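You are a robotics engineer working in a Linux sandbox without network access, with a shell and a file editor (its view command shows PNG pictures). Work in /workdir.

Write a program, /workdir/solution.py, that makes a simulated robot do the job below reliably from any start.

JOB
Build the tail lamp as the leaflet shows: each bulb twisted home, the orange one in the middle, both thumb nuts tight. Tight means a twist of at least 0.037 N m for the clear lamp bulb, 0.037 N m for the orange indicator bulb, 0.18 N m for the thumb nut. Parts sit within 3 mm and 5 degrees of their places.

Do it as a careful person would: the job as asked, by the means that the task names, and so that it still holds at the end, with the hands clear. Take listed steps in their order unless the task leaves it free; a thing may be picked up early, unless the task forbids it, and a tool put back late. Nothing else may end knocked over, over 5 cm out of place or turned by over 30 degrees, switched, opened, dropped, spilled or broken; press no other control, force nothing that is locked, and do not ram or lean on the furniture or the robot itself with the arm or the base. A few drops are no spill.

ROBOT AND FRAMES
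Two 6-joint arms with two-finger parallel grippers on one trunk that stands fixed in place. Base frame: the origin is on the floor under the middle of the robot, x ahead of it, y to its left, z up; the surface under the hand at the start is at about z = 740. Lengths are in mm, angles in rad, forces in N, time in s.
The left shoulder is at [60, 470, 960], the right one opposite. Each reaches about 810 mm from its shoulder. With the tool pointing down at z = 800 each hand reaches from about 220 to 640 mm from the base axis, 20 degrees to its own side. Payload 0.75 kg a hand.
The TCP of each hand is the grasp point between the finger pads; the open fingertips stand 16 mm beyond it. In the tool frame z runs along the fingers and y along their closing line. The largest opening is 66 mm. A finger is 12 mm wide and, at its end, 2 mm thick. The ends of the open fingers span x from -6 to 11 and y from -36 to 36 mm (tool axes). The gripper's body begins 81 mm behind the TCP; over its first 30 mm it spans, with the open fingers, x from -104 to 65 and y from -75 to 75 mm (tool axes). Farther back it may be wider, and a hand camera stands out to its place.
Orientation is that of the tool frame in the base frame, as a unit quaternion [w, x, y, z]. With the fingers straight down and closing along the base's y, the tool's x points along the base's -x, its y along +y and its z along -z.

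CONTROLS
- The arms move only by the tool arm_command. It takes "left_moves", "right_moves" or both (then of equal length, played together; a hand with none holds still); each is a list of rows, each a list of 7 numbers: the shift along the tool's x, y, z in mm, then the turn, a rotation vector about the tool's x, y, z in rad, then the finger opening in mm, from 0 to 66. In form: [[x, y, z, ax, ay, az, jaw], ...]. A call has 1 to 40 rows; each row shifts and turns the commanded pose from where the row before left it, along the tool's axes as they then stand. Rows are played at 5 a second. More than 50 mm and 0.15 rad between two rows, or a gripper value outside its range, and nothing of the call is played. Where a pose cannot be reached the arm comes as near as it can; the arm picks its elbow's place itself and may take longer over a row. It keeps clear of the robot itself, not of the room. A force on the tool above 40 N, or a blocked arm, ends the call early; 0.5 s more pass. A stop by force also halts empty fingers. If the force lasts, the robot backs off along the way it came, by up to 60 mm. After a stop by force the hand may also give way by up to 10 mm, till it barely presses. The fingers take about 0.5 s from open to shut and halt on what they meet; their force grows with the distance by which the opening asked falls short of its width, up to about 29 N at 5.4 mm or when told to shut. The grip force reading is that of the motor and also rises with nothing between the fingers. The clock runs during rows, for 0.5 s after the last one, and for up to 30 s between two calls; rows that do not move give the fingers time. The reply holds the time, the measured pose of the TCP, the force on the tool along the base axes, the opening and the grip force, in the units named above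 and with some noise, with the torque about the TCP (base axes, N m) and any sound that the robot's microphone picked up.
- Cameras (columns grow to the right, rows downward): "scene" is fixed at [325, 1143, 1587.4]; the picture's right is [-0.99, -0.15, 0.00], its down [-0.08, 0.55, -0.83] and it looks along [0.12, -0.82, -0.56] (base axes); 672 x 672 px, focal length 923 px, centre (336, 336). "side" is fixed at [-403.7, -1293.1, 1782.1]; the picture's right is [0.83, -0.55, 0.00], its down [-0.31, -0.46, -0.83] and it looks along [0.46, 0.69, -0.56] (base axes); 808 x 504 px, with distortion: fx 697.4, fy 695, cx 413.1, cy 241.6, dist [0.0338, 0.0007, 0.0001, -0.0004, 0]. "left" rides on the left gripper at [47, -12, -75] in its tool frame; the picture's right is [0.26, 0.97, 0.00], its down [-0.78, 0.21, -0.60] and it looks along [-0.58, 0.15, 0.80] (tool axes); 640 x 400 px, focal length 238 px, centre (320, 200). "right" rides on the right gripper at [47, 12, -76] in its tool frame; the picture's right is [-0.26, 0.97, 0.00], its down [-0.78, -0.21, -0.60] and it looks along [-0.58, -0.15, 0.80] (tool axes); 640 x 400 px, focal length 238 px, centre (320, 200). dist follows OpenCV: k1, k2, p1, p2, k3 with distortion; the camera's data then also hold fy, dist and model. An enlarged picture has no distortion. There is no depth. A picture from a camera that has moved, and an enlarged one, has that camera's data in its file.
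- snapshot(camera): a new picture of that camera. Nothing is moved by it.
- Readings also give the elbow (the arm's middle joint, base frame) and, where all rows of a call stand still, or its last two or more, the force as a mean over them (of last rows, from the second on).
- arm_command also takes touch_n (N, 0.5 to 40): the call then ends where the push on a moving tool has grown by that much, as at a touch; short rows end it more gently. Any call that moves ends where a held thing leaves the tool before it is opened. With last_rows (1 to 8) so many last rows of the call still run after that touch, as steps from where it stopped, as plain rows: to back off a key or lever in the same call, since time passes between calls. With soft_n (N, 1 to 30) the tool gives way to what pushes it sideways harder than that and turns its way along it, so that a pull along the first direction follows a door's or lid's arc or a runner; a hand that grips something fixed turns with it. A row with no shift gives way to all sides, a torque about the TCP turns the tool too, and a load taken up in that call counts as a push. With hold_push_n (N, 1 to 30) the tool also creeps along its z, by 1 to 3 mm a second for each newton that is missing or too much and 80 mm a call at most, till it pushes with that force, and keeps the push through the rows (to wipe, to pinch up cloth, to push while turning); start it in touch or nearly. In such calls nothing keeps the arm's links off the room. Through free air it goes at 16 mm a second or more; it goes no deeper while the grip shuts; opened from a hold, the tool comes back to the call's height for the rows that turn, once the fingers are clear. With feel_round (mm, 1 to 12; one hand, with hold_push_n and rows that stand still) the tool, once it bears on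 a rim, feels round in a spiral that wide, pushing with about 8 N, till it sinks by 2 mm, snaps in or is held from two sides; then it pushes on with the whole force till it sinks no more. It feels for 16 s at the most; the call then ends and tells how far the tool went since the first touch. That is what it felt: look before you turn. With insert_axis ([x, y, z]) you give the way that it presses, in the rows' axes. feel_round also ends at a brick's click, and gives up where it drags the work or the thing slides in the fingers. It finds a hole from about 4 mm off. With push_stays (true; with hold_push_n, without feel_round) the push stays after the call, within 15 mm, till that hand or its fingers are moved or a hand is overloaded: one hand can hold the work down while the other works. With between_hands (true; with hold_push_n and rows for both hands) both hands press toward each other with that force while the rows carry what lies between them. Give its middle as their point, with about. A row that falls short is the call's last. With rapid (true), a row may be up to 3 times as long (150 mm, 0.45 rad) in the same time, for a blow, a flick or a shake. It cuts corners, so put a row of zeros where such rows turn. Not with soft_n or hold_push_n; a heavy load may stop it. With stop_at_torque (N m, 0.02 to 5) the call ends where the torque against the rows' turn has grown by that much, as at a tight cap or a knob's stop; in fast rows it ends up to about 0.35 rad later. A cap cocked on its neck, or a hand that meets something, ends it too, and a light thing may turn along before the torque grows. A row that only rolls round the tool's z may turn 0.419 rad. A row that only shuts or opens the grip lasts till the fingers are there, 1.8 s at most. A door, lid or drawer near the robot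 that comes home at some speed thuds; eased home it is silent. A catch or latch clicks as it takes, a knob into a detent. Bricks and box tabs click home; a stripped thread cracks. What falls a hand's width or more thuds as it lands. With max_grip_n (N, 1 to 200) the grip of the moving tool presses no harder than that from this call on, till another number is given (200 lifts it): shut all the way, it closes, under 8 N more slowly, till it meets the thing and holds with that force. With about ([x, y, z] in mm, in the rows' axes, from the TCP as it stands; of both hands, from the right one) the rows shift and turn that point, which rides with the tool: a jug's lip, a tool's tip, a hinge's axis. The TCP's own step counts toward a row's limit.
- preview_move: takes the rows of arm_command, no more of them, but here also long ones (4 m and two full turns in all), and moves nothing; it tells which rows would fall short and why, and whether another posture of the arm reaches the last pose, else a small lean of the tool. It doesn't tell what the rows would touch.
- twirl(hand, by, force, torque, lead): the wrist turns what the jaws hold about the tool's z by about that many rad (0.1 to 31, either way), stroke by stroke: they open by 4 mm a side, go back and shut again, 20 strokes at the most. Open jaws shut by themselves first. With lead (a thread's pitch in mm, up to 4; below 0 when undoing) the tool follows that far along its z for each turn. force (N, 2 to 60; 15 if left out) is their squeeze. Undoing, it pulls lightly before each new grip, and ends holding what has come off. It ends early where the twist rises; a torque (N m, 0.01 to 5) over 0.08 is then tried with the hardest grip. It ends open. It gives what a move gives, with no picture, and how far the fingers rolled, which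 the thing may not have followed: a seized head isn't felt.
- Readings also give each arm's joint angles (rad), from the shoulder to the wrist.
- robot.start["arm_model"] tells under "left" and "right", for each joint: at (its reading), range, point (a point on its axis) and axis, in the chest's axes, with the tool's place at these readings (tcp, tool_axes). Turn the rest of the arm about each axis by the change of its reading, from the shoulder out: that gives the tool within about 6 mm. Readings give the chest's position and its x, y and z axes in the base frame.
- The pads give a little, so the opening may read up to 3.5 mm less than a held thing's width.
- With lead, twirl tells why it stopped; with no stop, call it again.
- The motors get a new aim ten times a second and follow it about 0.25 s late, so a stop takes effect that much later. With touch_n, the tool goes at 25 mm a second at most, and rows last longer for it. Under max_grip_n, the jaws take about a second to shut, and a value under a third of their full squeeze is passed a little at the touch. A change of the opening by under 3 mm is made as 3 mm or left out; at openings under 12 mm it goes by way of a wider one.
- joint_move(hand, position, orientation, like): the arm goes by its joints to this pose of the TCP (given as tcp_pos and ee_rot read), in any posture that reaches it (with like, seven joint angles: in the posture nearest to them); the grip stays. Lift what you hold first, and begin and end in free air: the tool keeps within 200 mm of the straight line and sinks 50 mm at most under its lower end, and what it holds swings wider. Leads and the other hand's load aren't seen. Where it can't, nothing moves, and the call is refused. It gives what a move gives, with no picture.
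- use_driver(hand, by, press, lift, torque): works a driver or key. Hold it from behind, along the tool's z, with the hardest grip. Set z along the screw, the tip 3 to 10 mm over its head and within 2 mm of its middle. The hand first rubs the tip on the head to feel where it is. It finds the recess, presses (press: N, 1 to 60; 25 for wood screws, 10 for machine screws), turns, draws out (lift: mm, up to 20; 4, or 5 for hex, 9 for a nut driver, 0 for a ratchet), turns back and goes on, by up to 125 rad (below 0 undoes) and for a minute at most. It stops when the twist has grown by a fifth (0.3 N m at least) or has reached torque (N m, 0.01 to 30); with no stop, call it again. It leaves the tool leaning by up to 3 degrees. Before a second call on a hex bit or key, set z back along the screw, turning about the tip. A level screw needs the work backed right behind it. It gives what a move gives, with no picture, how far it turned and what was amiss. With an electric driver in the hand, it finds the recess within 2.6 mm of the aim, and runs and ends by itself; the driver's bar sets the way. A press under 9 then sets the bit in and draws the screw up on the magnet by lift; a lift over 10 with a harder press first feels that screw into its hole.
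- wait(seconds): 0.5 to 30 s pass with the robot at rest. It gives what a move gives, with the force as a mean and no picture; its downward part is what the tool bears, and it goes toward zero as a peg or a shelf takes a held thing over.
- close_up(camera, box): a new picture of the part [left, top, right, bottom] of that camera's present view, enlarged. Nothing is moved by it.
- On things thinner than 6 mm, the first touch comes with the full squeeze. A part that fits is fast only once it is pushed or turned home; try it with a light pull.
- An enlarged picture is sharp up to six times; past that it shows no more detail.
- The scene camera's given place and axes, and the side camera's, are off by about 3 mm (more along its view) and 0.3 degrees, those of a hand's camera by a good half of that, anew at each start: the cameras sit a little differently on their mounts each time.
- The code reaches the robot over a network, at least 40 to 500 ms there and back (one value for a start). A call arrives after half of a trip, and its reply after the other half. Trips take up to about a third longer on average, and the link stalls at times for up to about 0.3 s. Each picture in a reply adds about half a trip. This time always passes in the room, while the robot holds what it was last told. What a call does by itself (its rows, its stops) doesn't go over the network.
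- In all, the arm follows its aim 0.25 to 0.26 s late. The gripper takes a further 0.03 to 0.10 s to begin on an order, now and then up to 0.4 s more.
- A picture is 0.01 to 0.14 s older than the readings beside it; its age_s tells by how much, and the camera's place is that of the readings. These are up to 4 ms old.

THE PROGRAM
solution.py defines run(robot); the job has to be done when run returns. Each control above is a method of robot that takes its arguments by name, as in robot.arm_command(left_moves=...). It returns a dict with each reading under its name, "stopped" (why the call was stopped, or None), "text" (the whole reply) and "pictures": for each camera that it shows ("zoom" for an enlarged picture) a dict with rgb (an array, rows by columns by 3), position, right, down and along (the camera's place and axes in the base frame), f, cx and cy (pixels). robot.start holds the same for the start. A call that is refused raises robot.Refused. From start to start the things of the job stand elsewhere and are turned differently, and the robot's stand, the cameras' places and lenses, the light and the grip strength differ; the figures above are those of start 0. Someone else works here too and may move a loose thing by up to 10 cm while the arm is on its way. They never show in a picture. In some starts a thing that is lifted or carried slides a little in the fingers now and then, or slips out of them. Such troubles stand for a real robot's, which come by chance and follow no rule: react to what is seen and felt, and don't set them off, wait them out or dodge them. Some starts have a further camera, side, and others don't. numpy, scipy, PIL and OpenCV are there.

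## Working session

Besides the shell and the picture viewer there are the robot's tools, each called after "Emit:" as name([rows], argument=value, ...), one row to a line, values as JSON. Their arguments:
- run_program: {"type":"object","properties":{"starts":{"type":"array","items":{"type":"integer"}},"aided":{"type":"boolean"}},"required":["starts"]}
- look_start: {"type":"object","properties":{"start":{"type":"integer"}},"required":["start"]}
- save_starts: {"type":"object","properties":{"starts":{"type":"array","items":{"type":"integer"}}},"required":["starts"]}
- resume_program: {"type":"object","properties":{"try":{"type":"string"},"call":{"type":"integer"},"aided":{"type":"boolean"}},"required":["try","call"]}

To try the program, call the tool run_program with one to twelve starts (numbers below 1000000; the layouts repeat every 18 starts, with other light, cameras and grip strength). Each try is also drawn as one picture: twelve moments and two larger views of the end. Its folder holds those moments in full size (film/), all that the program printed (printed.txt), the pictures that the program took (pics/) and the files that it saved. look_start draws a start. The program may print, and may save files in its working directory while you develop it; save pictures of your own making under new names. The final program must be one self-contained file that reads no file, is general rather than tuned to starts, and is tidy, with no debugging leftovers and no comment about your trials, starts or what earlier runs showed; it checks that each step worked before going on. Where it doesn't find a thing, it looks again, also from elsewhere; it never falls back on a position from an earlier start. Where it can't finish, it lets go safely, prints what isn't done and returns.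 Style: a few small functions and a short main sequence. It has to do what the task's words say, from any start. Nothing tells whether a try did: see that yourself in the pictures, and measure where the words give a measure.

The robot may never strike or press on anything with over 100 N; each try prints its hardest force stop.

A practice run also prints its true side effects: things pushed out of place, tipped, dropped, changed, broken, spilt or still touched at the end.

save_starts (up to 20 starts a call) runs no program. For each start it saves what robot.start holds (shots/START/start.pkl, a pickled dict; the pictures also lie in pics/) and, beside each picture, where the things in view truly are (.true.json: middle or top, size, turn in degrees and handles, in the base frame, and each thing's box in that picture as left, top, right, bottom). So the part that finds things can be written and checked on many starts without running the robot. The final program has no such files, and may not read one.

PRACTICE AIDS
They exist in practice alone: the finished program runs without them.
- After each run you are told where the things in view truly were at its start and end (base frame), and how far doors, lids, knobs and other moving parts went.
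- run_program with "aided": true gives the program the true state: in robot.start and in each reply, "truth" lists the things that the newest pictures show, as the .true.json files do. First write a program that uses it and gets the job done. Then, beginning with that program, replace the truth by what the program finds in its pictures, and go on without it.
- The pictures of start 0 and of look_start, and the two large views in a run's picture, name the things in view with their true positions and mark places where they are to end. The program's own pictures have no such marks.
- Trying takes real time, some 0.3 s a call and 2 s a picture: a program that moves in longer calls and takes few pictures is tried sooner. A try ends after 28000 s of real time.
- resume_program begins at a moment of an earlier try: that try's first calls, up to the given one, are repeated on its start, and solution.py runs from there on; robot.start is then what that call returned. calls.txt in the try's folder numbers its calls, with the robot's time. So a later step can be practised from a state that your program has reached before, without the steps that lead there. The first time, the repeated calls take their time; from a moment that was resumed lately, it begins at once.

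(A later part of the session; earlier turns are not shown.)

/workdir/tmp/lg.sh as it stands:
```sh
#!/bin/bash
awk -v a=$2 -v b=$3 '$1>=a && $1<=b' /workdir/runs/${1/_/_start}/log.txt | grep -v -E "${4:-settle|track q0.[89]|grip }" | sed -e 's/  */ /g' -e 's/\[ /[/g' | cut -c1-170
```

```bash
cd /workdir && cat src/c_vision.py; cat tmp/fv.py; cat dev/h1.py
```

```text
# ---------------------------------------------------------------- pictures

# How far a guessed pose may be off: along x, y and z, and about them.
STILL = (1, 1, 0.3, 0.003, 0.003, 0.005)
LEVEL = (3, 3, 0.3, 0.003, 0.003, 0.1)
UPRIGHT = (3, 3, 2, 0.003, 0.003, 0.1)
HELD = (2, 0.3, 2, 0.05, 0.15, 0.03)
SLID = (4, 1, 4, 0.15, 0.15, 0.1)
NEAR = (4, 4, 4, 0.1, 0.1, 0.05)
FREE = (10, 10, 10, 0.3, 0.3, 0.3)
LOOSE = (20, 20, 20, 0.1, 0.1, 0.1)

CONVINCING = 0.42  # the share of a part's outline that has to show for it to count as seen


def sample(image, uv):
    uv = (uv if uv.ndim == 3 else uv[:, None]).astype(np.float32)
    if not uv.size:
        return np.zeros(uv.shape[:2] + image.shape[2:], np.float32)
    return cv2.remap(image, uv[..., 0], uv[..., 1], cv2.INTER_LINEAR, borderMode=cv2.BORDER_CONSTANT)


def stated_camera(picture):
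    axes = np.stack([picture["right"], picture["down"], picture["along"]], 1)
    return pose(Rotation.from_matrix(axes).as_matrix(), picture["position"])


class View:
    """A picture with the pose of its camera and a mask of the pixels that can be used."""

    def __init__(self, picture, camera):
        self.camera, self.rgb, self.f = camera, picture["rgb"], picture["f"]
        self.centre = np.array([picture["cx"], picture["cy"]]) - 0.5
        self.free = np.zeros(self.rgb.shape[:2], np.uint8)
        self.free[3:-3, 3:-3] = 1

    @property
    @functools.lru_cache(maxsize=4)
    def image(self):
        """The smoothed picture, in units of its own grain."""
        image = cv2.GaussianBlur(self.rgb.astype(np.float32), (0, 0), 1.0)
        steps = np.diff(image[::4], axis=1)[image[::4, 1:, 1] > 60]
        return image / (0.15 + float(np.median(np.sqrt(np.mean(steps ** 2, -1)))) if len(steps) else 1.0)

    def project(self, points):
        local = apply(inverse(self.camera), points)
        return local[..., :2] / np.maximum(local[..., 2:], 1.0) * self.f + self.centre

    def hide(self, points, margin=3):
        """Masks the picture of a convex thing."""
        hull = cv2.convexHull(np.clip(self.project(points), -2e4, 2e4).astype(np.int32))
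        cv2.fillConvexPoly(self.free, hull, 0)
        cv2.polylines(self.free, [hull], True, 0, 2 * margin + 1)

    def colours(self, points):
        """The colours of those of the points that are in view."""
        uv = self.project(points)
        return sample(self.rgb, uv)[sample(self.free, uv) > 0].astype(float)

    def laid_flat(self, origin, shape):
        """The picture laid on to a level grid of 1 mm cells, and a weight for how squarely it shows each cell."""
        to_camera = (inverse(self.camera) @ shift(*origin))[:3, [1, 0, 3]]
        to_picture = np.c_[np.eye(3, 2) * self.f, [*self.centre, 1]] @ to_camera
        flags = cv2.INTER_LINEAR | cv2.WARP_INVERSE_MAP
        image, free = (cv2.warpPerspective(layer, to_picture, shape[::-1], flags=flags)
                       for layer in (self.image, self.free))
        i, j = np.indices(shape, np.float32, sparse=True)
        x, y, z = map(float, self.camera[:3, 3] - origin)
        ahead = to_camera[2, 0] * j + to_camera[2, 2] > -to_camera[2, 1] * i
        return image, ahead * cv2.erode(free, None) * (z ** 2 / ((i - x) ** 2 + (j - y) ** 2 + z ** 2)) ** 2


def sharp_rise(view, dark, uv, across, soft):
    """How steeply the picture changes at some places, beyond what shading that is `soft` pixels wide explains."""
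    def slope(width):
        half = (across * width / 2)[:, None]
        step = sample(view.image, uv + half) - sample(view.image, uv - half)
        return (step.mean(2) if dark else np.sqrt(np.mean(step ** 2, 2))) / width
    return slope(1) - np.maximum(slope(soft[:, None]), 0)


def seek_edges(view, shape, T, reach):
    """Looks for an edge within reach (mm) of each point of the shape's outline at the pose T.

    Gives the edges' offsets in pixels, the change of these with a twist of T, the range
    that was searched in pixels, and how clear each edge is, from 0 to 1.
    """
    to_camera = inverse(view.camera) @ T
    point, normal = shape.outline(inverse(to_camera)[:3, 3])
    local = apply(to_camera, point)
    depth = np.maximum(local[:, 2], 1.0)
    across = unit((normal @ to_camera[:3, :3].T)[:, :2])
    span = np.maximum(reach * view.f / depth, 1.5)
    offsets = np.linspace(-1, 1, 41) * span[:, None]
    uv = view.project(apply(T, point))[:, None] + offsets[..., None] * across[:, None]
    seen = (sample(view.free, uv).min(1) > 0) & (depth > 20)
    rise = sharp_rise(view, shape.dark, uv, across, np.maximum(5 * view.f / depth, 10))
    before, at, after = rise[:, :-2], rise[:, 1:-1], rise[:, 2:]
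    merit = np.sqrt(np.maximum(at, 0)) * (at >= before) * (at > after) * (1 - 0.5 * np.linspace(-1, 1, 39) ** 2)
    best = np.arange(len(point)), merit.argmax(1)
    bend = np.minimum((before - 2 * at + after)[best], -1e-6)
    offset = offsets[:, 1:-1][best] + np.clip((before - after)[best] / bend / 2, -1, 1) * span / 20
    clear = np.clip((at[best] - 1.5) / 2.5, 0, 1) * (merit[best] > 0)
    pull = np.c_[across, -np.sum(across * local[:, :2], 1) / depth] * (view.f / depth)[:, None] @ to_camera[:3, :3]
    return offset[seen], np.c_[pull, np.cross(point, pull)][seen], span[seen], clear[seen]


class Fit:
    """A shape's pose, moved from a guess on to the edges in some views.

    `slack` holds how far the guess may be off, along and about each axis of the frame. The fit's
    `support` is the number of outline points that lie on an edge, and its `quality` their share.
    """

    def __init__(self, shape, views, guess, slack=LEVEL, reach=4, frame=np.eye(4)):
        axes = np.kron(np.eye(2), (inverse(frame) @ guess)[:3, :3])
        self.pose, prior = guess, axes.T @ np.diag(np.array(slack, float) ** -2) @ axes
        for reach in [r for r in (8, 6, 4, 3, 2, 1.2, 0.8) if r <= reach]:
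            found = [seek_edges(view, shape, self.pose, reach) for view in views]
            offset, change, span, clear = map(np.concatenate, zip(*found))
            strayed, step = untwist(inverse(guess) @ self.pose), np.zeros(6)
            for width in (1, 0.6, 0.35, 0.25):
                miss = (offset - change @ step) / span
                weight = clear / (1 + (miss / width) ** 2) ** 2 * (2 / span) ** 2
                self.information = change.T @ (change * weight[:, None])
                step = np.linalg.solve(self.information + prior, change.T @ (weight * offset) - prior @ strayed)
            self.pose = self.pose @ twist(step)
        self.count, self.support = len(miss), np.sum(clear * (np.abs(miss) < 0.5))
        self.quality = self.support / (self.count + 5)


def best_fit(shape, views, guesses, *options):
    """The fit from the first guess, unless that from another is clearly better."""
    fits = [Fit(shape, views, T, *options) for T in guesses]
    return max(fits, key=lambda fit: fit.quality + 0.05 * (fit is fits[0]))


def edges_in(image):
    """The sharp edges in a picture, as complex numbers whose angle is twice the edge's and whose size is below 1."""
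    total, power = 0, 27
    for layer in cv2.split(image):
        slope = (cv2.Sobel(layer, -1, 0, 1) + 1j * cv2.Sobel(layer, -1, 1, 0)) / 4
        shading = np.hypot(cv2.blur(slope.real, (7, 7)), cv2.blur(slope.imag, (7, 7)))
        edge = (slope * np.maximum(1 - shading / (np.abs(slope) + 1e-6), 0)) ** 2
        total, power = total + edge, power + np.abs(edge)
    return total / power


def correlate(spectrum, cells, normals):
    """How well an outline agrees with some edges, given by their spectrum, when it is shifted to each cell."""
    template = np.zeros_like(spectrum)
    np.add.at(template, tuple((np.round(cells).astype(int) % spectrum.shape).T), (unit(normals) @ (1, 1j)) ** 2)
    return fft.ifft2(spectrum * np.conj(fft.fft2(template))).real


class Plan:
    """The edges in some views, laid on to a level grid of 1 mm cells at a height above the table."""

    def __init__(self, views, low, high, height):
        self.low = np.array(low, float)
        shape = [fft.next_fast_len(int(n)) for n in np.subtract(high, low)]
        total, seen = np.zeros(shape, np.complex64), np.zeros(shape, np.float32)
        for view in views:
            image, weight = view.laid_flat((*low, TABLE + height), shape)
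            left, top, width, length = cv2.boundingRect(np.uint8(weight > 0.02 * weight.max()))
            if width:
                shown = np.s_[top:top + length, left:left + width]
                total[shown] += weight[shown] * edges_in(image[shown])
                seen[shown] += weight[shown]
        self.edges = total / (seen + 1e-3)

    def search(self, shape, postures, count):
        """The best matches of a shape that lies in one of some postures, as (score, pose)."""
        spectrum, matches = fft.fft2(self.edges), []
        best, which = np.zeros(spectrum.shape, np.float32), np.zeros(spectrum.shape, np.int16)
        for k, T in enumerate(postures):
            point, normal = shape.outline(apply(inverse(T), Z * 1e5))
            score = correlate(spectrum, apply(T, point)[:, :2], normal @ T[:2, :3].T) / len(point)
            which[score > best] = k
            best = np.maximum(best, score)
        for _ in range(count):
            i, j = np.unravel_index(best.argmax(), best.shape)
            matches.append((float(best[i, j]), flat(*(self.low + (i, j)), 0) @ postures[which[i, j]]))
            cv2.circle(best, (int(j), int(i)), 15, -1, -1)
        return matches


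def nearest_views(views, point, count=3):
    def remoteness(view):
        return np.linalg.norm((view.camera[:3, 3] - point) * (1, 1, 0.5)) + 1e4 * (not len(view.colours([point])))
    return sorted(views, key=remoteness)[:count]


def candidates(kind, views, low, high, count, slack=LEVEL, reach=4, fallen=False):
    """Places within a box on the table where a kind of part may lie, as (score, fit), the likeliest first."""
    postures = kind.fallen_postures if fallen else kind.postures
    matches = Plan(views, low, high, kind.level).search(kind.shape, postures, count)
    fits = [Fit(kind.shape, nearest_views(views, T[:3, 3]), T, slack, reach) for _, T in matches]
    return sorted(((score * fit.quality, fit) for (score, _), fit in zip(matches, fits)), key=lambda found: -found[0])


def track(kind, views, T, slack=LEVEL):
    """A fit of a long part that lies about as it did at T."""
    near = Plan(views, T[:2, 3] - 240, T[:2, 3] + 240, kind.level)
    matches = near.search(kind.shape, [turn(Z * (yaw_of(T) + k * DEG)) for k in range(-10, 11, 2)], 3)
    return best_fit(kind.shape, views, [T] + [match for _, match in matches], slack, 8)


class Sketch:
    """The edges in a view that known parts do not explain, at quarter size, and the cells where some places show."""

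    def __init__(self, view, places, known):
        free = view.free.copy()
        for part in known:
            points = apply(part.pose, part.kind.shape.outline(apply(inverse(part.pose), view.camera[:3, 3]))[0])
            for u, v in np.clip(view.project(points), -99, 9999).astype(int):
                cv2.circle(free, (u, v), 4, 0, -1)
        edges = edges_in(cv2.pyrDown(view.image)) * cv2.erode(free, None)[::2, ::2]
        self.view, self.spectrum = view, fft.fft2(cv2.pyrDown(edges.real) + 1j * cv2.pyrDown(edges.imag))
        cells = np.round(view.project(places).T[::-1] / 4).astype(int)
        self.cells = np.ravel_multi_index(cells, self.spectrum.shape, "clip")

    def scores(self, kind, T):
        """How well a part, turned as at T, agrees with the edges when its middle is at each of the places."""
        to_camera = inverse(self.view.camera) @ T
        point, normal = kind.shape.outline(inverse(to_camera)[:3, 3])
        uv = self.view.project(apply(T, point)) - self.view.project(apply(T, kind.middle))
        agreement = correlate(self.spectrum, uv[:, ::-1] / 4, normal @ to_camera[[1, 0], :3].T)
        return agreement.take(self.cells) / len(uv) ** 0.5


def tumbled_fits(kind, sketches, places, guesses, chance):
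    """Fits of a part that lies as guessed, or any way up with its middle at one of some places."""
    def placed(T):
        score = sum(sketch.scores(kind, T) for sketch in sketches)
        return score.max(), shift(*places[score.argmax()] - apply(T, kind.middle)) @ T

    def best(poses, count):
        return [T for _, T in sorted(map(placed, poses), key=lambda found: -found[0])[:count]]

    nudge = 8 / np.sqrt(kind.size @ kind.size - kind.size ** 2) * (1, 1, kind.tumble[0] > 0)
    poses = [shift(*chance.choice(places)) @ turn(Z * chance.uniform(0, 2 * np.pi))
             @ turn(kind.tumble * chance.uniform(-X, 1) * chance.random()) for _ in range(1500)]
    for count, tries in ((300, 0), (100, 3), (40, 6), (20, 8)):
        poses = [best([T, *(T @ about(kind.middle, turn(chance.normal(0, nudge))) for _ in range(tries))], 1)[0]
                 for T in best(poses, count)]
    return [Fit(kind.shape, [sketch.view for sketch in sketches], T, FREE) for T in guesses + poses]


def colour_of(view, point):
    """The name of the colour that shows round a point."""
    colours = view.colours(point + np.c_[circle(8, sides=12), np.zeros(12)])
    red, green, blue = np.median(colours, 0) if len(colours) else (0, 0, 0)
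    if red - blue < 0.3 * red:
        return "clear"
    return "red" if green - blue < 0.25 * (red - blue) else "orange" if red else "unseen"


"""fv.py cols crop run:num ...  -> tmp/a.png"""
import sys,pickle,glob,os; sys.path[:0]=['/workdir/dev','/workdir/tmp']
import lib; from lib import *; from mont import mont
np.set_printoptions(precision=1,suppress=True,linewidth=200)
def dv(A,B): return untwist(inverse(A)@B)*[1,1,1,57.3,57.3,57.3]
class D(dict): __getattr__=dict.get
def ld(f):
    if ':' in f: r,n=f.split(':'); f=glob.glob(f'/workdir/runs/{r.replace("_","_start")}/f{int(n):03d}_*.pk')[0]
    d=D(pickle.load(open(f,'rb'))); V=[]
    for raw,cam,free in d.views:
        raw['rgb']=cv2.imdecode(raw['rgb'],1); v=View(raw,cam); v.rgb=raw['rgb']; v.free=np.unpackbits(free)[:v.free.size].reshape(v.free.shape); V.append(v)
    d['views']=V; d['S']=getattr(lib,d.shape); d['id']=f.split('/')[-2].replace('start','')+':'+str(int(os.path.basename(f)[1:4])); return d
def draw(v,shape,T,size=320,txt='',margin=1.35,dots=True):
    P,N=shape.outline(apply(inverse(T),v.camera[:3,3])); U=v.project(apply(T,P)); Uc=np.clip(U,0,v.free.shape[::-1]); c=(Uc.min(0)+Uc.max(0))/2; sc=size/(np.ptp(Uc,axis=0).max()*margin)
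    im=v.rgb[:,:,::-1].copy(); im[v.free<.5]=im[v.free<.5]*.7+[50,0,0]
    M=np.c_[np.eye(2)*sc,size/2-c*sc]; im=cv2.warpAffine(im,M,(size,size),flags=cv2.INTER_CUBIC)
    for u in (U*sc+M[:,2])[:len(U)*dots]:
        if np.abs(u).max()<5000: cv2.circle(im,tuple(int(round(x)) for x in u),1,(0,255,0),-1)
    cv2.putText(im,txt,(3,14),0,.5,(0,255,255),1); return im
def files(pat): return sorted(glob.glob('/workdir/runs/'+pat+'.pk'))
if __name__=='__main__':
    mont([draw(v,d.S,d.pose,int(sys.argv[2]),f'{d.id} q{d.q:.2f}') for d in map(ld,sys.argv[3:]) for v in d.views],int(sys.argv[1]),'/workdir/tmp/a.png')

# ---- dev tracing
import pickle, time, builtins, sys, base64, traceback
LOG=open('log.txt','a'); G=globals(); B=[None]; NOW=[0]; TRUTH={}
def log(*a): builtins.print(f'{NOW[0]:6.0f}',*a,file=LOG,flush=True)
def print(*a): log('!!',*a); builtins.print(f'{NOW[0]:.0f}',*a)
np.set_printoptions(precision=1,suppress=True,linewidth=200)
def dv(A,B): return untwist(inverse(A)@B)*[1,1,1,57.3,57.3,57.3]
def wrap(owner,name):
    def deco(f):
        old=G[name] if owner is None else getattr(owner,name)
        def new(*a,**k): return f(old,*a,**k)
        new.__name__=name
        G.__setitem__(name,new) if owner is None else setattr(owner,name,new)
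    return deco
@wrap(View,'__init__')
def _(old,self,picture,camera): old(self,picture,camera); self.raw={k:picture[k] for k in('rgb','f','cx','cy')}
@wrap(Fit,'__init__')
def _(old,self,shape,views,guess,*a,**k): old(self,shape,views,guess,*a,**k); self.shape,self.views,self.guess,self.opts=shape,views,guess,(a,k); FITS[:]=[self]
NP=[0]; SH=dict(HOUSING=HOUSING,BEZEL=BEZEL,BLOCK=BLOCK,NUT=NUT,STUD=STUD,LAMP=LAMP,LENS=LENS,BULB=BULB)
def keep(tag,fit,extra={}):
    NP[0]+=1; sh=[k for k,v in G.items() if v is fit.shape][0]
    pickle.dump(dict(**extra,shape=sh,pose=fit.pose,guess=fit.guess,opts=fit.opts,q=fit.quality,truth=TRUTH.get('t'),views=[({**v.raw,'rgb':cv2.imencode('.png',v.raw['rgb'])[1]},v.camera,np.packbits(v.free>0)) for v in fit.views]),open(f'f{NP[0]:03d}_{tag}_{sh}.pk','wb'))
    return f'#{NP[0]}'
def near(name,T):
    ts=[t for t in TRUTH.get('t') or [] if all(w in t['name'] for w in name.split())]
    t=min(ts,key=lambda t:np.linalg.norm(t['centre']-T[:3,3]),default=None)
    return '' if t is None else f"true {np.array(t['centre'])} y{t['yaw']:.0f} t{t['tilt']}"
class Spy:
    def __init__(s,r): s.r,s.start,s.Refused,s.n=r,r.start,r.Refused,0
    def __getattr__(s,name):
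        def call(**k):
            r=getattr(s.r,name)(**k); s.n+=1; NOW[0]=r.get('time_s',NOW[0])
            if r.get('truth') and r.get('pictures'): TRUTH['t']=r['truth']
            x=' '.join(l for l in r['text'].split('\n') if any(w in l.lower() for w in('sound','heard','thud','crack','click')))
            if x or r.get('stopped'): log('  ~~',r.get('stopped'),x[:200])
            return r
        return call
@wrap(None,'seen')
def _(old,part,fit,*a):
    who=sys._getframe(2).f_code.co_name
    log(f'  {who} {part.name} q{fit.quality:.2f} n{fit.support:.0f} at',fit.pose[:3,3],'d',dv(fit.guess if part.pose is None or fit.shape is STUD else part.pose,fit.pose),near(part.name,fit.pose),keep(who,fit)); return old(part,fit,*a)
FITS=[]
@wrap(None,'at_home')
def _(old,bench,part,proud):
    r=old(bench,part,proud); H=bench.housing.pose@shift(0,0,proud)@part.home
    if gap(H,part.pose)<20: log(f'  home {r}',(part.pose-H)[:3,3],f't{tilt_of(part.pose)/DEG:.0f}')
    return r
LASTFIT=[None]
@wrap(None,'tumbled_fits')
def _(old,*a): r=old(*a); LASTFIT[0]=max(r,key=lambda f:f.support*f.quality); return r
@wrap(None,'identify_fallen')
def _(old,bench,part,T):
    extra=dict(T=T,parts=[p.pose for p in bench.parts],k=bench.parts.index(part)); old(bench,part,T); fit=LASTFIT[0]; LASTFIT[0]=None; c=FITS[0]
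    log(f'  fallen {part.name} {part.pose is not None} q{fit.quality:.2f} n{fit.support:.0f} at',apply(fit.pose,part.kind.middle),f't{tilt_of(fit.pose)/DEG:.0f}',near(part.name,fit.pose),keep('fallen',fit,extra))
    if len(c.views)==2: log(f'    confirm q{c.quality:.2f} n{c.support:.0f} at',apply(c.pose,part.kind.middle),f't{tilt_of(c.pose)/DEG:.0f}',keep('confirm',c))
@wrap(None,'best_fit')
def _(old,shape,*a):
    fit=old(shape,*a)
    if shape is STUD: log(f'  stud q{fit.quality:.2f} n{fit.support:.0f} d',dv(a[1][0],fit.pose)[:2],keep('stud',fit))
    return fit
@wrap(None,'pull_clear')
def _(old,*a): log('  pull_clear'); old(*a)
@wrap(None,'track')
def _(old,kind,views,T,*a):
    fit=old(kind,views,T,*a)
    if not a: log(f'  track q{fit.quality:.2f} n{fit.support:.0f} d',dv(T,fit.pose),near('housing',fit.pose),keep('track',fit))
    return fit
@wrap(None,'candidates')
def _(old,kind,views,*a,**k):
    r=old(kind,views,*a,**k)
    if len(views)==1: log('  cand',[n for n,v in G.items() if v is kind][0],r[0][1].pose[:2,3],' '.join(f'{s:.2f}/{f.quality:.2f}' for s,f in r[:3]),keep('cand',r[0][1]))
    return r
@wrap(None,'plan')
def _(old,bench,part,seats):
    r=old(bench,part,seats)
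    if r is None: return log('  plan None')
    arm,side,hold,spot=r; log('  plan',arm.side,'q',arm.joints(part.pose@side@hold),'lean',np.degrees(np.arccos(-(part.pose@hold)[2,2]-1e-9)).round(),None if spot is None else np.r_[spot[:2,3],tilt_of(spot)/DEG]); return r
@wrap(None,'settle')
def _(old,arm,T,*a):
    n=arm.robot.n
    try: return old(arm,T,*a)
    finally:
        if a[:2]!=(2,9) and arm.robot.n>n or arm.robot.n>n+6: log(f'    settle {arm.side} {arm.robot.n-n}x',arm.miss(T)*[1,1,1,57,57,57],'Fz',arm.push)
@wrap(None,'lower')
def _(old,arm,T): n=arm.robot.n; r=old(arm,T); log(f'  lower {arm.robot.n-n}x',arm.miss(T)*[1,1,1,57,57,57],'Fz',arm.push,'q',arm.joints(T)); return r
@wrap(None,'shove')
def _(old,arm,T,w): n=arm.robot.n; old(arm,T,w); m=arm.miss(T); log(f'  shove {arm.robot.n-n}x',w@m[:3],m[2:]*[1,57,57,57],'Fz',arm.push)
@wrap(None,'set_jaw')
def _(old,arm,jaw,**k):
    old(arm,jaw,**k)
    if jaw==0 and not ROLL: log('  grip',arm.side,arm.width,arm.reply[arm.side+'_grip_force'])
ROLL=[]
@wrap(None,'roll')
def _(old,arm,a): r=old(arm,a); ROLL.append(f'{r*100:.0f}'+(f'(w{arm.width} g{arm.reply[arm.side+"_grip_force"]})' if ROLL[-1:]==['|'] else '')); return r
@wrap(None,'stroke')
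def _(old,arm,*a):
    start=arm.tcp; ROLL.append('|')
    try: return old(arm,*a)
    finally: log('   stroke',' '.join(ROLL),arm.miss(start)[:3]); ROLL.clear()
@wrap(None,'plan_twist')
def _(old,bench,arm,part): r=old(bench,arm,part); log('  range',arm.side,arm.joints(r[1]),round(r[2],1),'lean',np.degrees(np.arccos(-r[1][2,2]-1e-9)).round()); return r
@wrap(None,'calibrate')
def _(old,bench,arm,s): r=old(bench,arm,s); log('  cal',arm.side,len(r),arm.errors[JOINT_LINKS]/DEG); return r
def dump(bench,k):
    d=dict(k=k,arms=[{n:v for n,v in a.__dict__.items() if n not in('robot','reply','load')} for a in bench.arms],parts=[(p.pose,p.seated,p.turned) for p in bench.parts],b={n:getattr(bench,n) for n in('front','back','heading','site')},lamp=bench.housing.kind is LAMPS,pics={k:{**p,'rgb':p['rgb'].shape} for k,p in bench.robot.start['pictures'].items()},model=bench.robot.start['arm_model'])
    bench.robot.wait(seconds=.5); pickle.dump(d,open(f'step{k}.pkl','wb'))
@wrap(Bench,'__init__')
def _(old,bench,robot):
    robot=Spy(robot); B[0]=bench
    if 'STATE' not in G: return old(bench,robot)
    d=pickle.loads(base64.b64decode(STATE)); robot.start['arm_model']=d['model']; robot.start['pictures']={k:{**p,'rgb':np.zeros(p['rgb'],np.uint8)} for k,p in d['pics'].items()}
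    old(bench,robot); bench.__dict__.update(d['b']); G['FIRST']=d['k']
    for a,x in zip(bench.arms,d['arms']): a.__dict__.update(x)
    for p,x in zip(bench.parts,d['parts']): p.pose,p.seated,p.turned=(*x,40*(x[1] and p is bench.parts[3] and d['k']>12))[:3]
    bench.site=d['b'].get('site',bench.housing.pose)
    if d['lamp']: bench.housing.kind=LAMPS
@wrap(None,'attempt')
def _(old,bench,step,*part):
    k=(leaflet(bench)+[(step,*part)]).index((step,*part))
    if k<G.get('FIRST',0) or 15>k>G.get('LAST',99): return True
    if k: dump(bench,k)
    import resource; log(f'== {k} {title(step,*part)} (call {bench.robot.n}) {resource.getrusage(0).ru_maxrss>>10}MB')
    try: return old(bench,step,*part)
    except Exception: log(traceback.format_exc()); raise
```

```bash
cd /workdir && cat src/b_shapes.py
```

```text
# ---------------------------------------------------------------- the parts' shapes

PITCH = 67.8
DECK = 20.0
POCKET_FLOOR = 15.0
STUD_X = 135.0
STUD_TOP = 45.5
BEZEL_TOP = 8.0
LENS_TOP = 44.0
NUT_TOP = 16.0
GLASS_RADIUS = 13.2
BULB_FOOT = 35.0
BULB_LEAN = 80 * DEG


def square(half, x=0.0):
    return np.array([[x - half, -half], [x + half, -half], [x + half, half], [x - half, half]])


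def circle(radius, x=0.0, sides=36):
    t = np.arange(sides) * 2 * np.pi / sides
    return np.c_[np.cos(t), np.sin(t)] * radius / np.cos(np.pi / sides) + [x, 0]


def mirrored(quarter):
    """A polygon that is symmetric in x and y, from its corners in the first quarter."""
    q = np.array(quarter, float)
    return np.r_[q, q[::-1] * [-1, 1], -q, q[::-1] * [1, -1]]


def lattice(low, high, step):
    """Points on the surface of a box."""
    lines = [np.linspace(a, b, int(np.ceil((b - a) / step)) + 1) for a, b in zip(low, high)]
    points = np.array(list(itertools.product(*lines)))
    return points[np.any((points == low) | (points == high), axis=1)]


def rim(polygon, z, facing=0, step=4.0):
    """Edge samples along a level polygon: point, tangent and the normals of the two faces.

    With facing +1 or -1 it is a wall's upper or lower edge, which counts only where it is
    part of the outline; with 0 it is a line that shows from everywhere.
    """
    samples = []
    for a, b in zip(polygon, np.roll(polygon, -1, axis=0)):
        along = unit(np.r_[b - a, 0])
        wall = np.cross(along, Z)
        count = max(1, int(np.linalg.norm(b - a) / step))
        for t in (np.arange(count) + 0.5) / count:
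            samples.append([[*(a + t * (b - a)), z], along, wall, facing * Z if facing else -wall / 2])
    return np.array(samples)


def marking(polygon, z, facing, step=4.0):
    """Edge samples along a line on a level face, which show from the side that it faces, but not edge on."""
    return rim(polygon, z, facing, step) * [[1], [1], [0], [1]]


def walls(polygon, low, high):
    return np.r_[rim(polygon, high, 1), rim(polygon, low, -1)]


def stacked(section, profile):
    """The corners of a convex solid whose section has, at each height, the given size."""
    return np.array([[x, y, z] for z, size in profile for x, y in section(size)])


def silhouette(solids, eye, step):
    """Points along the outline of some convex solids as the eye sees them, and their outward normals."""
    depth = np.linalg.norm(eye)
    axes = swing(Z, -eye / depth + 1e-6)[:3, :3]
    hulls, points, normals = [], [], []
    for solid in solids:
        local = (solid - eye) @ axes
        seen = local[:, :2] * depth / local[:, 2:]
        order = cv2.convexHull(seen.astype(np.float32), returnPoints=False)[:, 0]
        hulls.append(np.c_[solid, seen][np.r_[order, order[0]]])
    for hull in hulls:
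        length = np.r_[0, np.cumsum(np.linalg.norm(np.diff(hull[:, 3:], axis=0), axis=1))]
        behind, ahead = (np.stack([np.interp(np.arange(0, length[-1] - step, step) + d, length, c) for c in hull.T], 1)
                         for d in (0, step / 2))
        point, shows = (behind + ahead) / 2, np.ones(len(ahead), bool)
        for other in (other[:, 3:] for other in hulls if other is not hull):
            inward = np.diff(other, axis=0) @ [[0, 1], [-1, 0]]
            shows &= np.any(point[:, 3:] @ inward.T < np.sum(other[1:] * inward, 1), axis=1)
        points.append(point[shows, :3])
        normals.append(unit(np.cross((ahead - behind)[shows, :3], points[-1] - eye)))
    return points, normals


class Shape:
    """The edges by which a part is seen: fixed lines, and the outline of convex solids."""

    def __init__(self, lines=(), solids=(), step=1.5, dark=False):
        self.lines = np.concatenate([np.empty((0, 4, 3)), *lines])
        self.solids, self.step, self.dark = solids, step, dark
        self.corners = np.concatenate([self.lines[:, 0], *solids])

    def lowest(self, T):
        return apply(T, self.corners)[:, 2].min()

    def outline(self, eye):
        """The edge points that show from the eye, and their outward normals."""
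        point, along, face_a, face_b = self.lines.transpose(1, 0, 2)
        ray, grazing = unit(eye - point), np.where(face_a.any(1), 0, 0.15)
        shows = (np.sum(face_a * ray, 1) > 0) != (np.sum(face_b * ray, 1) > grazing)
        normal = unit(np.cross(along, ray))
        normal *= np.sign(np.sum(normal * (face_a + face_b), 1))[:, None]
        points, normals = silhouette(self.solids, eye, self.step)
        return np.concatenate([point[shows], *points]), np.concatenate([normal[shows], *normals])


HOUSING_PLAN = mirrored([[151, 21.1], [102, 38.1]])
BEZEL_PLAN = mirrored([[151, 21.1], [126.3, 21.1], [101.7, 38.1]])
POCKETS = [square(32.3, k * PITCH)[::-1] for k in (-1, 0, 1)]
WINDOWS = [square(29.4, k * PITCH)[::-1] for k in (-1, 0, 1)]
EYELETS = [circle(4.7, k * STUD_X, 12)[::-1] for k in (-1, 1)]
RINGS = [edge + 5.05 * k for k in range(4) for edge in (3.1, 6.2)]
GLASS = [(GLASS_RADIUS * np.sin(a), GLASS_RADIUS * np.cos(a)) for a in np.arange(-20, 91, 10) * DEG]
STEM = np.array([apply(T, [[1, 0, z], Z, X + Y / 5, X - Y / 5]) for T in yaws(16) for z in np.arange(-14, -2, 1.5)])

HOUSING = Shape([walls(HOUSING_PLAN, 0, DECK), *(walls(p, POCKET_FLOOR, DECK) for p in POCKETS)], dark=True)
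BEZEL = Shape([np.r_[rim(p, BEZEL_TOP), rim(p, 0, -1)] for p in [BEZEL_PLAN, *WINDOWS, *EYELETS]])
BLOCK = Shape([rim(mirrored([[80, 24]]), 17), *(rim(circle(8.75, k * 55, 12), 17) for k in (-1, 0, 1))])
NUT = Shape([marking(circle(4.2, sides=18), NUT_TOP, 1), *(marking(circle(r, sides=18), 0, -1) for r in (4.6, 8.5))],
            [stacked(circle, [(5, 13.7), (NUT_TOP, 13.7)]), stacked(circle, [(0, 8.5), (6, 8.5)])])
STUD = Shape([rim(circle(2.5, sides=12), STUD_TOP)], [stacked(circle, [(30, 4), (44, 4), (STUD_TOP, 2.5)])], 1)
LAMP = Shape([rim(HOUSING_PLAN, 0, -1), rim(BEZEL_PLAN, 30, 1)], dark=True)
LENS = Shape([marking(square(25.6), LENS_TOP, 1, 3), marking(square(26.6), 0, -1, 3),
              *(marking(circle(r, sides=int(1.5 * r) + 4), 44.4, 1, 9) for r in RINGS)],
             [stacked(square, [(0, 31.6), (4.5, 31.6)]), stacked(square, [(0, 28.6), (41, 27.8), (LENS_TOP, 25.6)])], 2)
BULB = Shape([STEM, rim(circle(7.5, sides=16), -16)],
             [stacked(circle, [(-BULB_FOOT, 5.5), (-33, 7.6), (-12, 7.6)]), stacked(circle, [(-14.5, 7.6), *GLASS])])

PAD = shift(2, 0, 8)  # the middle of the finger pads in the tool frame
LYING = shift(0, 0, GLASS_RADIUS) @ turn(Y * BULB_LEAN)


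def grips(places, leans=(-52, -44, -36, -27, -18, -9, 0, 9, 18, 27, 35, 41)):
    """Tool poses with the pads at each place, closing along its y and leaning about it."""
    return np.array([place @ turn(Y * lean * DEG) @ DOWN @ inverse(PAD) for place in places for lean in leans])


def grips_all_round(height, upturned):
    """Grips from above and from the sides at one height of a part, and from below at another."""
    return grips([shift(0, 0, upturned if k == 2 else height) @ turn(Y * k * np.pi / 2) for k in range(4)])


def tilted(shape, *tilts):
    """Poses in which a shape touches the table, tilted by so many degrees."""
    turns = [turn(Y * tilt * DEG) for tilt in tilts]
    return [shift(0, 0, -shape.lowest(T)) @ T for T in turns]


class Kind:
    """What a sort of part looks like, how much room it takes and how it can be held.

    Its clearest edges lie at the height `level`, it looks the same from `folds` sides, and a
    match that scores over `sure` is taken to be it. It can be put down in any of its `rests`, of
    which the first is the usual one. A fall may turn it about its own axes by up to `tumble`.
    """

    def __init__(self, shape, boxes, level, folds, sure, holds=DOWN, width=0.0, squeeze=200,
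                 rests=(np.eye(4),), tumble=(0, 0, 0)):
        self.shape, self.level, self.folds, self.sure = shape, level, folds, sure
        self.holds, self.width, self.squeeze = inverse(rests[0]) @ holds, width, squeeze
        self.rests, self.tumble = rests, np.array(tumble)
        self.boxes = [lattice(low, high, 25) for low, high in boxes]
        self.points = np.concatenate(self.boxes)
        self.middle, self.size = self.points.mean(0), np.ptp(self.points, axis=0)
        self.radius = np.linalg.norm(apply(rests[0], self.points)[:, :2], axis=1).max()
        self.zoom = np.clip(60 / self.radius, 1, 2)
        self.sides = yaws(folds) if folds > 1 else yaws(32)[[0, 1, -1, 2, -2]]
        count = max(int(1.4 * self.radius), 80)
        self.postures = yaws(count)[:count // folds + 1] @ rests[0]
        self.fallen_postures = np.concatenate([self.postures, *(yaws(48) @ T for T in rests[2:])])


HOUSING_BOXES = [((-115, -38, 0), (115, 38, DECK)), ((-168, -28, 0), (151, 28, DECK)),
                 *(((x - 4, -4, 0), (x + 4, 4, STUD_TOP)) for x in (-STUD_X, STUD_X))]
CROSS_BARS = [S @ turn(Z * np.pi / 2) @ shift(0, PITCH / 2, 11.5) @ F for S in yaws(2) for F in yaws(2)]
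ASKEW = [side @ turn(Z * skew * DEG) for side in yaws(2) for skew in (-60, -42, -21, 21, 42, 60)]

HOUSINGS = Kind(HOUSING, HOUSING_BOXES, 18, 2, 0.35)
LAMPS = Kind(LAMP, HOUSING_BOXES, 30, 2, 0.2)
BLOCKS = Kind(BLOCK, [((-80, -24, 0), (80, 24, 17))], 17, 2, 0.4)
BEZELS = Kind(BEZEL, [((-115, -38, 0), (115, 38, BEZEL_TOP)), ((-151, -21, 0), (151, 21, BEZEL_TOP))], 6, 2, 0.22,
              grips(CROSS_BARS), 8.8, tumble=(1.7, 0.35, 0))
LENSES = Kind(LENS, [((-32, -32, 0), (32, 32, 5)), ((-28, -28, 0), (28, 28, LENS_TOP))], 42, 4, 0.17,
              grips_all_round(28, 16), 56.5, 20, tilted(LENS, 0, 30, 100), (3, 3, 0))
NUTS = Kind(NUT, [((-13, -13, 0), (13, 13, NUT_TOP))], NUT_TOP, 24, 0.5,
            grips_all_round(12, 4), 27.5, 20, tilted(NUT, 0, 25, 97), (0, 4.5, 0))
BULBS = Kind(BULB, [((-13, -13, -13), (13, 13, 13)), ((-8, -8, -BULB_FOOT), (8, 8, 0))], 11, 1, 0.17,
             shift(0, 0, GLASS_RADIUS + 1) @ np.r_[grips(yaws(2)), grips(ASKEW, (-12, 12))], 26.0, 15,
             [LYING], (0, 2.5, 0))


class Part:
    """A part, where it was last seen, and its home in the housing's frame, whose x points away from the plug."""

    def __init__(self, name, kind, colour=None, home=None):
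        self.name = f"{colour} {name}" if colour else name
        self.kind, self.colour, self.home = kind, colour, home
        self.pose, self.lifted, self.seated, self.turned = None, False, False, 0.0


def kit():
    """The parts, those that are easiest to tell from the others first."""
    places = (-PITCH, 0, PITCH)
    return [Part("housing", HOUSINGS), Part("bezel", BEZELS, home=shift(0, 0, 22)), Part("bulb block", BLOCKS),
            *(Part("nut", NUTS, home=shift(x, 0, 30.5)) for x in (-STUD_X, STUD_X)),
            *(Part("lens", LENSES, colour, shift(x, 0, 16)) for x, colour in zip(places, ("red", "orange", "clear"))),
            *(Part("bulb", BULBS, colour, shift(x, 0, 40)) for x, colour in zip(places, ("clear", "orange", "clear")))]
```

```bash
cd /workdir; for r in 504771 337802 100317 352529 687555; do echo "== $r"; cat runs/052_start$r/printed.txt; done; echo; tmp/lg.sh 052_682780 440 560; echo ...; tmp/lg.sh 052_682780 1540 1720
```

```text
== 504771
1675 mount the clear lens: the clear lens is nowhere to be seen
1834 mount the bezel: TEST DROP at [473.6  19.  822.7]
2010 mount the nut: TEST DROP at [ 311.  -122.7  814.2]
2130 mount the nut: the nut does not go on to its stud
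2661 mount the nut: TEST DROP at [ 568.8 -288.   763.6]
== 337802
766 mount the orange bulb: the orange bulb does not go into its socket
1250 tighten the clear bulb: the right hand stays 7 mm off its aim
1746 mount the bezel: TEST DROP at [489.8 103.5 840.4]
1962 mount the nut: TEST DROP at [448.  241.6 828.7]
2621 mount the nut: TEST DROP at [ 307.  -153.8  771.7]
== 100317
1510 mount the bezel: the bezel slipped out of the fingers
1632 mount the bezel: TEST DROP at [455.7  -9.4 782.6]
1756 mount the bezel: the bezel has shifted in the fingers, and may have touched the lenses
1895 mount the bezel: the bezel has shifted in the fingers, and may have touched the lenses
2083 mount the nut: TEST DROP at [279.9 208.4 838.1]
2151 mount the nut: the nut slipped out of the fingers
2722 mount the nut: TEST DROP at [261.3 -20.  816.9]
== 352529
1405 mount the bezel: TEST DROP at [418.4 103.9 839.3]
1567 mount the nut: TEST DROP at [341.6 -11.2 814.4]
2350 mount the nut: TEST DROP at [384.7 285.  832. ]
== 687555
1336 mount the bezel: TEST DROP at [527.3  45.6 821. ]
1567 mount the nut: TEST DROP at [375.2 140.5 834.6]
2130 mount the nut: TEST DROP at [ 399.  -145.5  802.5]

 456 lower 10x [1.7 0.5 0.9 0.2 -0.5 -0.2] Fz 3.7 q [0.4 0.9 1.3 0.2 0.9 -1.8]
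 464 cand BULBS [491.1 -242.4] 0.37/0.56 0.35/0.61 0.14/0.38 #14
 467 plan right q [0.7 1.1 1.1 -0.6 1.2 -0.9] lean 35.0 None
 472 pick clear bulb q0.83 n99 at [490.8 -242.7 753.2] d [-0. 0.5 -0.2 -6.9 0. 1.2] true [499. -250. 751.] y18 t80 #15
 507 refit_load clear bulb q0.86 n76 at [501.3 -285.5 762.4] d [2.5 -2.2 -1.4 4. 0.3 1.9] true [508. -293. 763.] y15 t81 #16
 516 refit_load clear bulb q0.82 n71 at [425.1 -52.6 811.3] d [0.3 0.1 -0.8 -0.5 -0.1 -0.3] true [426. -50. 802.] y-131 t3 #17
 516 bring housing q0.15 n20 at [416.4 18.1 740. ] d [0.1 -0.1 -0. -0. 0. 0. ] true [422. -21. 763.] y98 t0 #18
 516 !! mount the clear bulb: the housing is not seen where it should be
 537 lower 10x [-0.2 -0.7 0.7 -0.2 0.2 0.1] Fz 2.8 q [0.7 0.9 1.5 1. 0.7 1.5]
...
 1546 shove 5x [-1. 0.] [2.6 -1. -1.3 -0.1] Fz -3.6
 1558 sits orange lens q0.70 n542 at [418.8 21.5 756. ] d [1.9 1.9 -0.2 0.1 0.1 0.2] true [420. 24. 778.] y93 t0 #82
 1558 home True [-0.3 0.5 -0.4] t0
 1560 == 9 mount the clear lens (call 854) 227MB
 1565 cand LENSES [551.5 236.9] 0.48/0.83 0.03/0.22 0.02/0.12 #83
 1569 plan left q [-0.5 1. 1.2 0.3 0.9 -1.1] lean 18.0 None
 1572 pick clear lens q0.78 n310 at [551.2 236.8 739.2] d [-0.3 -0. -0.4 0. 0. -0.2] true [552. 239. 762.] y-155 t0 #84
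 1581 refit_load clear lens q0.66 n220 at [551.2 241.2 761.8] d [3.4 -0.3 -0.9 0.7 -2.1 0.4] true [549. 242. 786.] y-155 t1 #85
 1588 refit_load clear lens q0.62 n208 at [415.7 86.9 819.4] d [0.7 0.5 -0. -0.7 0.1 -0.2] true [416. 92. 844.] y93 t2 #86
 1610 shove 10x [2.2 0.7] [3. -3.4 3.5 0. ] Fz -1.8
 1626 track q0.55 n66 d [0.3 2.6 -0.1 -0. 0.1 -1.4] true [421. 15. 763.] y93 t0 #87
 1626 sits clear lens q0.61 n475 at [416. 92. 758.5] d [3.3 -0.9 1.9 -0.7 -5.4 -0.2] true [416. 92. 781.] y93 t6 #88
 1626 home False [1.7 3. 2. ] t6
 1626 !! mount the clear lens: the clear lens does not sit in its place
 1672 fallen clear lens True q0.58 n674 at [415.3 90.7 772.6] t6 true [416. 92. 781.] y93 t6 #90
 1672 confirm q0.55 n429 at [415.7 90.7 772.5] t6 #91
 1672 home False [0.4 3.4 2.3] t6
 1672 plan left q [-0.8 0.9 1.1 -0.1 1. 0.8] lean 15.0 None
 1677 pick clear lens q0.68 n270 at [415.7 92. 758.7] d [0.1 0.1 -0.1 -0.1 -0.1 -0.4] true [416. 92. 781.] y93 t6 #92
 1687 refit_load clear lens q0.70 n233 at [414.2 94.8 779.4] d [1.3 0.2 0.1 0.3 -1.5 -0.2] true [415. 96. 803.] y94 t6 #93
 1691 refit_load clear lens q0.81 n265 at [413. 87.3 820.2] d [-1. 0.5 0.5 -0.2 1.2 -0.2] true [414. 89. 843.] y93 t1 #94
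 1718 shove 10x [0.5 1. ] [4.3 -3.4 2.7 -0.1] Fz 0.7
```

```bash
cd /workdir && tmp/lg.sh 052_504771 1480 1780 | head -70; echo ...; tmp/lg.sh 052_504771 2060 2220; echo ....;  tmp/lg.sh 052_337802 700 790; echo ...; tmp/lg.sh 052_337802 1200 1290 zzzz
```

```text
 1620 cand LENSES [522.4 260.6] 0.50/0.83 0.02/0.19 0.01/0.09 #83
 1642 cand LENSES [631.7 -22.7] 0.04/0.30 0.04/0.26 0.03/0.20 #84
 1645 cand LENSES [636.6 -142.4] 0.06/0.32 0.05/0.27 0.04/0.25 #85
 1647 cand LENSES [636.1 -147.6] 0.05/0.31 0.04/0.28 0.04/0.26 #86
 1650 cand LENSES [659.6 -25.3] 0.03/0.20 0.02/0.16 0.02/0.14 #87
 1675 cand LENSES [534.6 88.2] 0.03/0.18 0.02/0.15 0.02/0.16 #88
 1675 !! mount the clear lens: the clear lens is nowhere to be seen
 1693 cand LENSES [522.5 260.6] 0.46/0.81 0.02/0.18 0.01/0.13 #90
 1697 plan left q [-0.4 1. 1.1 0.1 1. 0.7] lean 0.0 None
 1702 pick clear lens q0.90 n357 at [522.6 260.2 739.6] d [0.4 -0. -0.2 -0. -0.1 -0. ] true [523. 265. 762.] y24 t0 #91
 1714 refit_load clear lens q0.72 n233 at [519. 260.5 761.2] d [0.9 0.1 1.4 0.7 -0.3 0.3] true [520. 265. 784.] y25 t1 #92
 1723 refit_load clear lens q0.64 n206 at [382.6 94.7 823.1] d [-0.6 0.6 -0.8 0.1 0.8 0.2] true [385. 98. 847.] y162 t1 #93
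 1756 shove 10x [1.1 0.4] [1.5 2.5 -3.8 0.1] Fz 0.1
 1768 sits clear lens q0.50 n389 at [382.3 93.4 755.6] d [0.5 0.3 -0.7 -1.7 -1. 0.8] true [383. 97. 778.] y163 t0 #95
 1768 home True [1.2 0.9 -0.8] t2
 1770 == 10 mount the bezel (call 905) 224MB
 1778 cand BEZELS [522.7 5.1] 0.52/0.79 0.16/0.44 0.15/0.40 #96
...
 2082 fallen nut True q0.95 n235 at [304.4 -146.7 747.7] t1 true [309. -144. 748.] y-6 t0 #123
 2082 confirm q0.95 n156 at [304.6 -146.6 747. ] t2 #124
 2082 plan right q [0.9 0.7 1.7 -0. 0.7 -0.3] lean 2.0 None
 2087 pick nut q0.80 n69 at [304.2 -146.8 740.3] d [-0.6 0.5 -0. -0. 0. -0.6] true [309. -144. 748.] y-6 t0 #125
 2098 refit_load nut q0.91 n51 at [305.9 -148.7 765.9] d [0.2 -0.9 -0.8 -0.6 2.4 0. ] true [310. -146. 775.] y-4 t2 #126
 2104 refit_load nut q0.83 n47 at [323.3 -99.1 815.1] d [-2.8 -0.2 -0.4 0.2 0.3 -0. ] true [327. -96. 824.] y104 t1 #127
 2108 stud q0.90 n51 d [-0.4 -0.3] #128
 2130 lower 12x [0.1 -0.4 -7.2 -0.3 0. 0.1] Fz 6.6 q [0.9 0.8 1.4 0.1 0.9 -2.2]
 2130 !! mount the nut: the nut does not go on to its stud
 2148 lower 10x [1. 1.2 0.7 0.3 -0.2 -0.1] Fz 3.0 q [0.8 0.8 1.6 0.1 0.8 -1.9]
 2220 fallen nut True q0.98 n237 at [366.1 -176.3 746.9] t0 true [370. -173. 748.] y78 t0 #130
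 2220 confirm q0.96 n159 at [366. -176.3 746.6] t1 #131
 2220 plan right q [0.8 0.9 1.4 -0. 1. -0.2] lean 10.0 None
....
 701 pick orange bulb q0.82 n85 at [320.4 -253.5 753.2] d [-0.1 -0.8 0.5 6.1 -1.2 -1.1] true [330. -256. 751.] y-61 t80 #24
 713 refit_load orange bulb q0.68 n47 at [325.7 -254.5 779.5] d [3.3 -0. -5.5 -2.2 -9.7 -0.5] true [331. -253. 781.] y-70 t80 #25
 726 refit_load orange bulb q0.54 n37 at [426.7 119.6 813.4] d [-0.2 3.4 2.9 0.7 1.9 0.5] true [422. 120. 806.] y-159 t10 #26
 726 bring housing q0.86 n140 at [432.6 115.7 740.1] d [0.1 0.2 -0.2 -0. -0.1 -0. ] true [430. 127. 763.] y-92 t0 #27
 766 lower 13x [0.6 1.3 -8.5 0.1 -0.1 -0.1] Fz 7.3 q [1.1 1.2 0.7 -0.3 0.6 -2.6]
 766 !! mount the orange bulb: the orange bulb does not go into its socket
 790 lower 8x [-0.3 1.5 -0.2 0.2 -0.2 0.1] Fz 4.5 q [1.3 1. 1.4 -1.3 0.5 1.9]
...
 1203 centred clear bulb q0.66 n64 at [430.3 49.4 780. ] d [-0.2 0.7 -0.9 -0. -0. -0.1] true [428. 51. 771.] y-162 t0 #51
 1208 settle right 3x [0.4 0.8 0.5 -0. -0.2 -0.2] Fz 0.6
 1220 stroke 10 13 16 10 13 -16 | 15(w25.0 g27.1) -11 [0.4 -0.7 -3. ]
 1220 centred clear bulb q0.65 n54 at [429.2 49.3 780.8] d [-1.1 -0.1 0.8 -0. 0. -0.1] true [427. 52. 770.] y146 t0 #52
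 1250 settle right 20x [-1.3 -0.9 -2.6 -0.4 0.5 0.2] Fz -4.6
 1250 !! tighten the clear bulb: the right hand stays 7 mm off its aim
 1272 track q0.96 n559 d [-0.6 0.2 0.1 0.1 0. -0.6] true [432. 128. 763.] y-94 t0 #53
 1272 range right [1. 1.3 0.4 0. 1.2 -2. ] 0.9 lean 12.0
 1288 settle left 1x [-0.3 -0.2 -0.3 0.4 0.1 0.1] Fz 2.9
```

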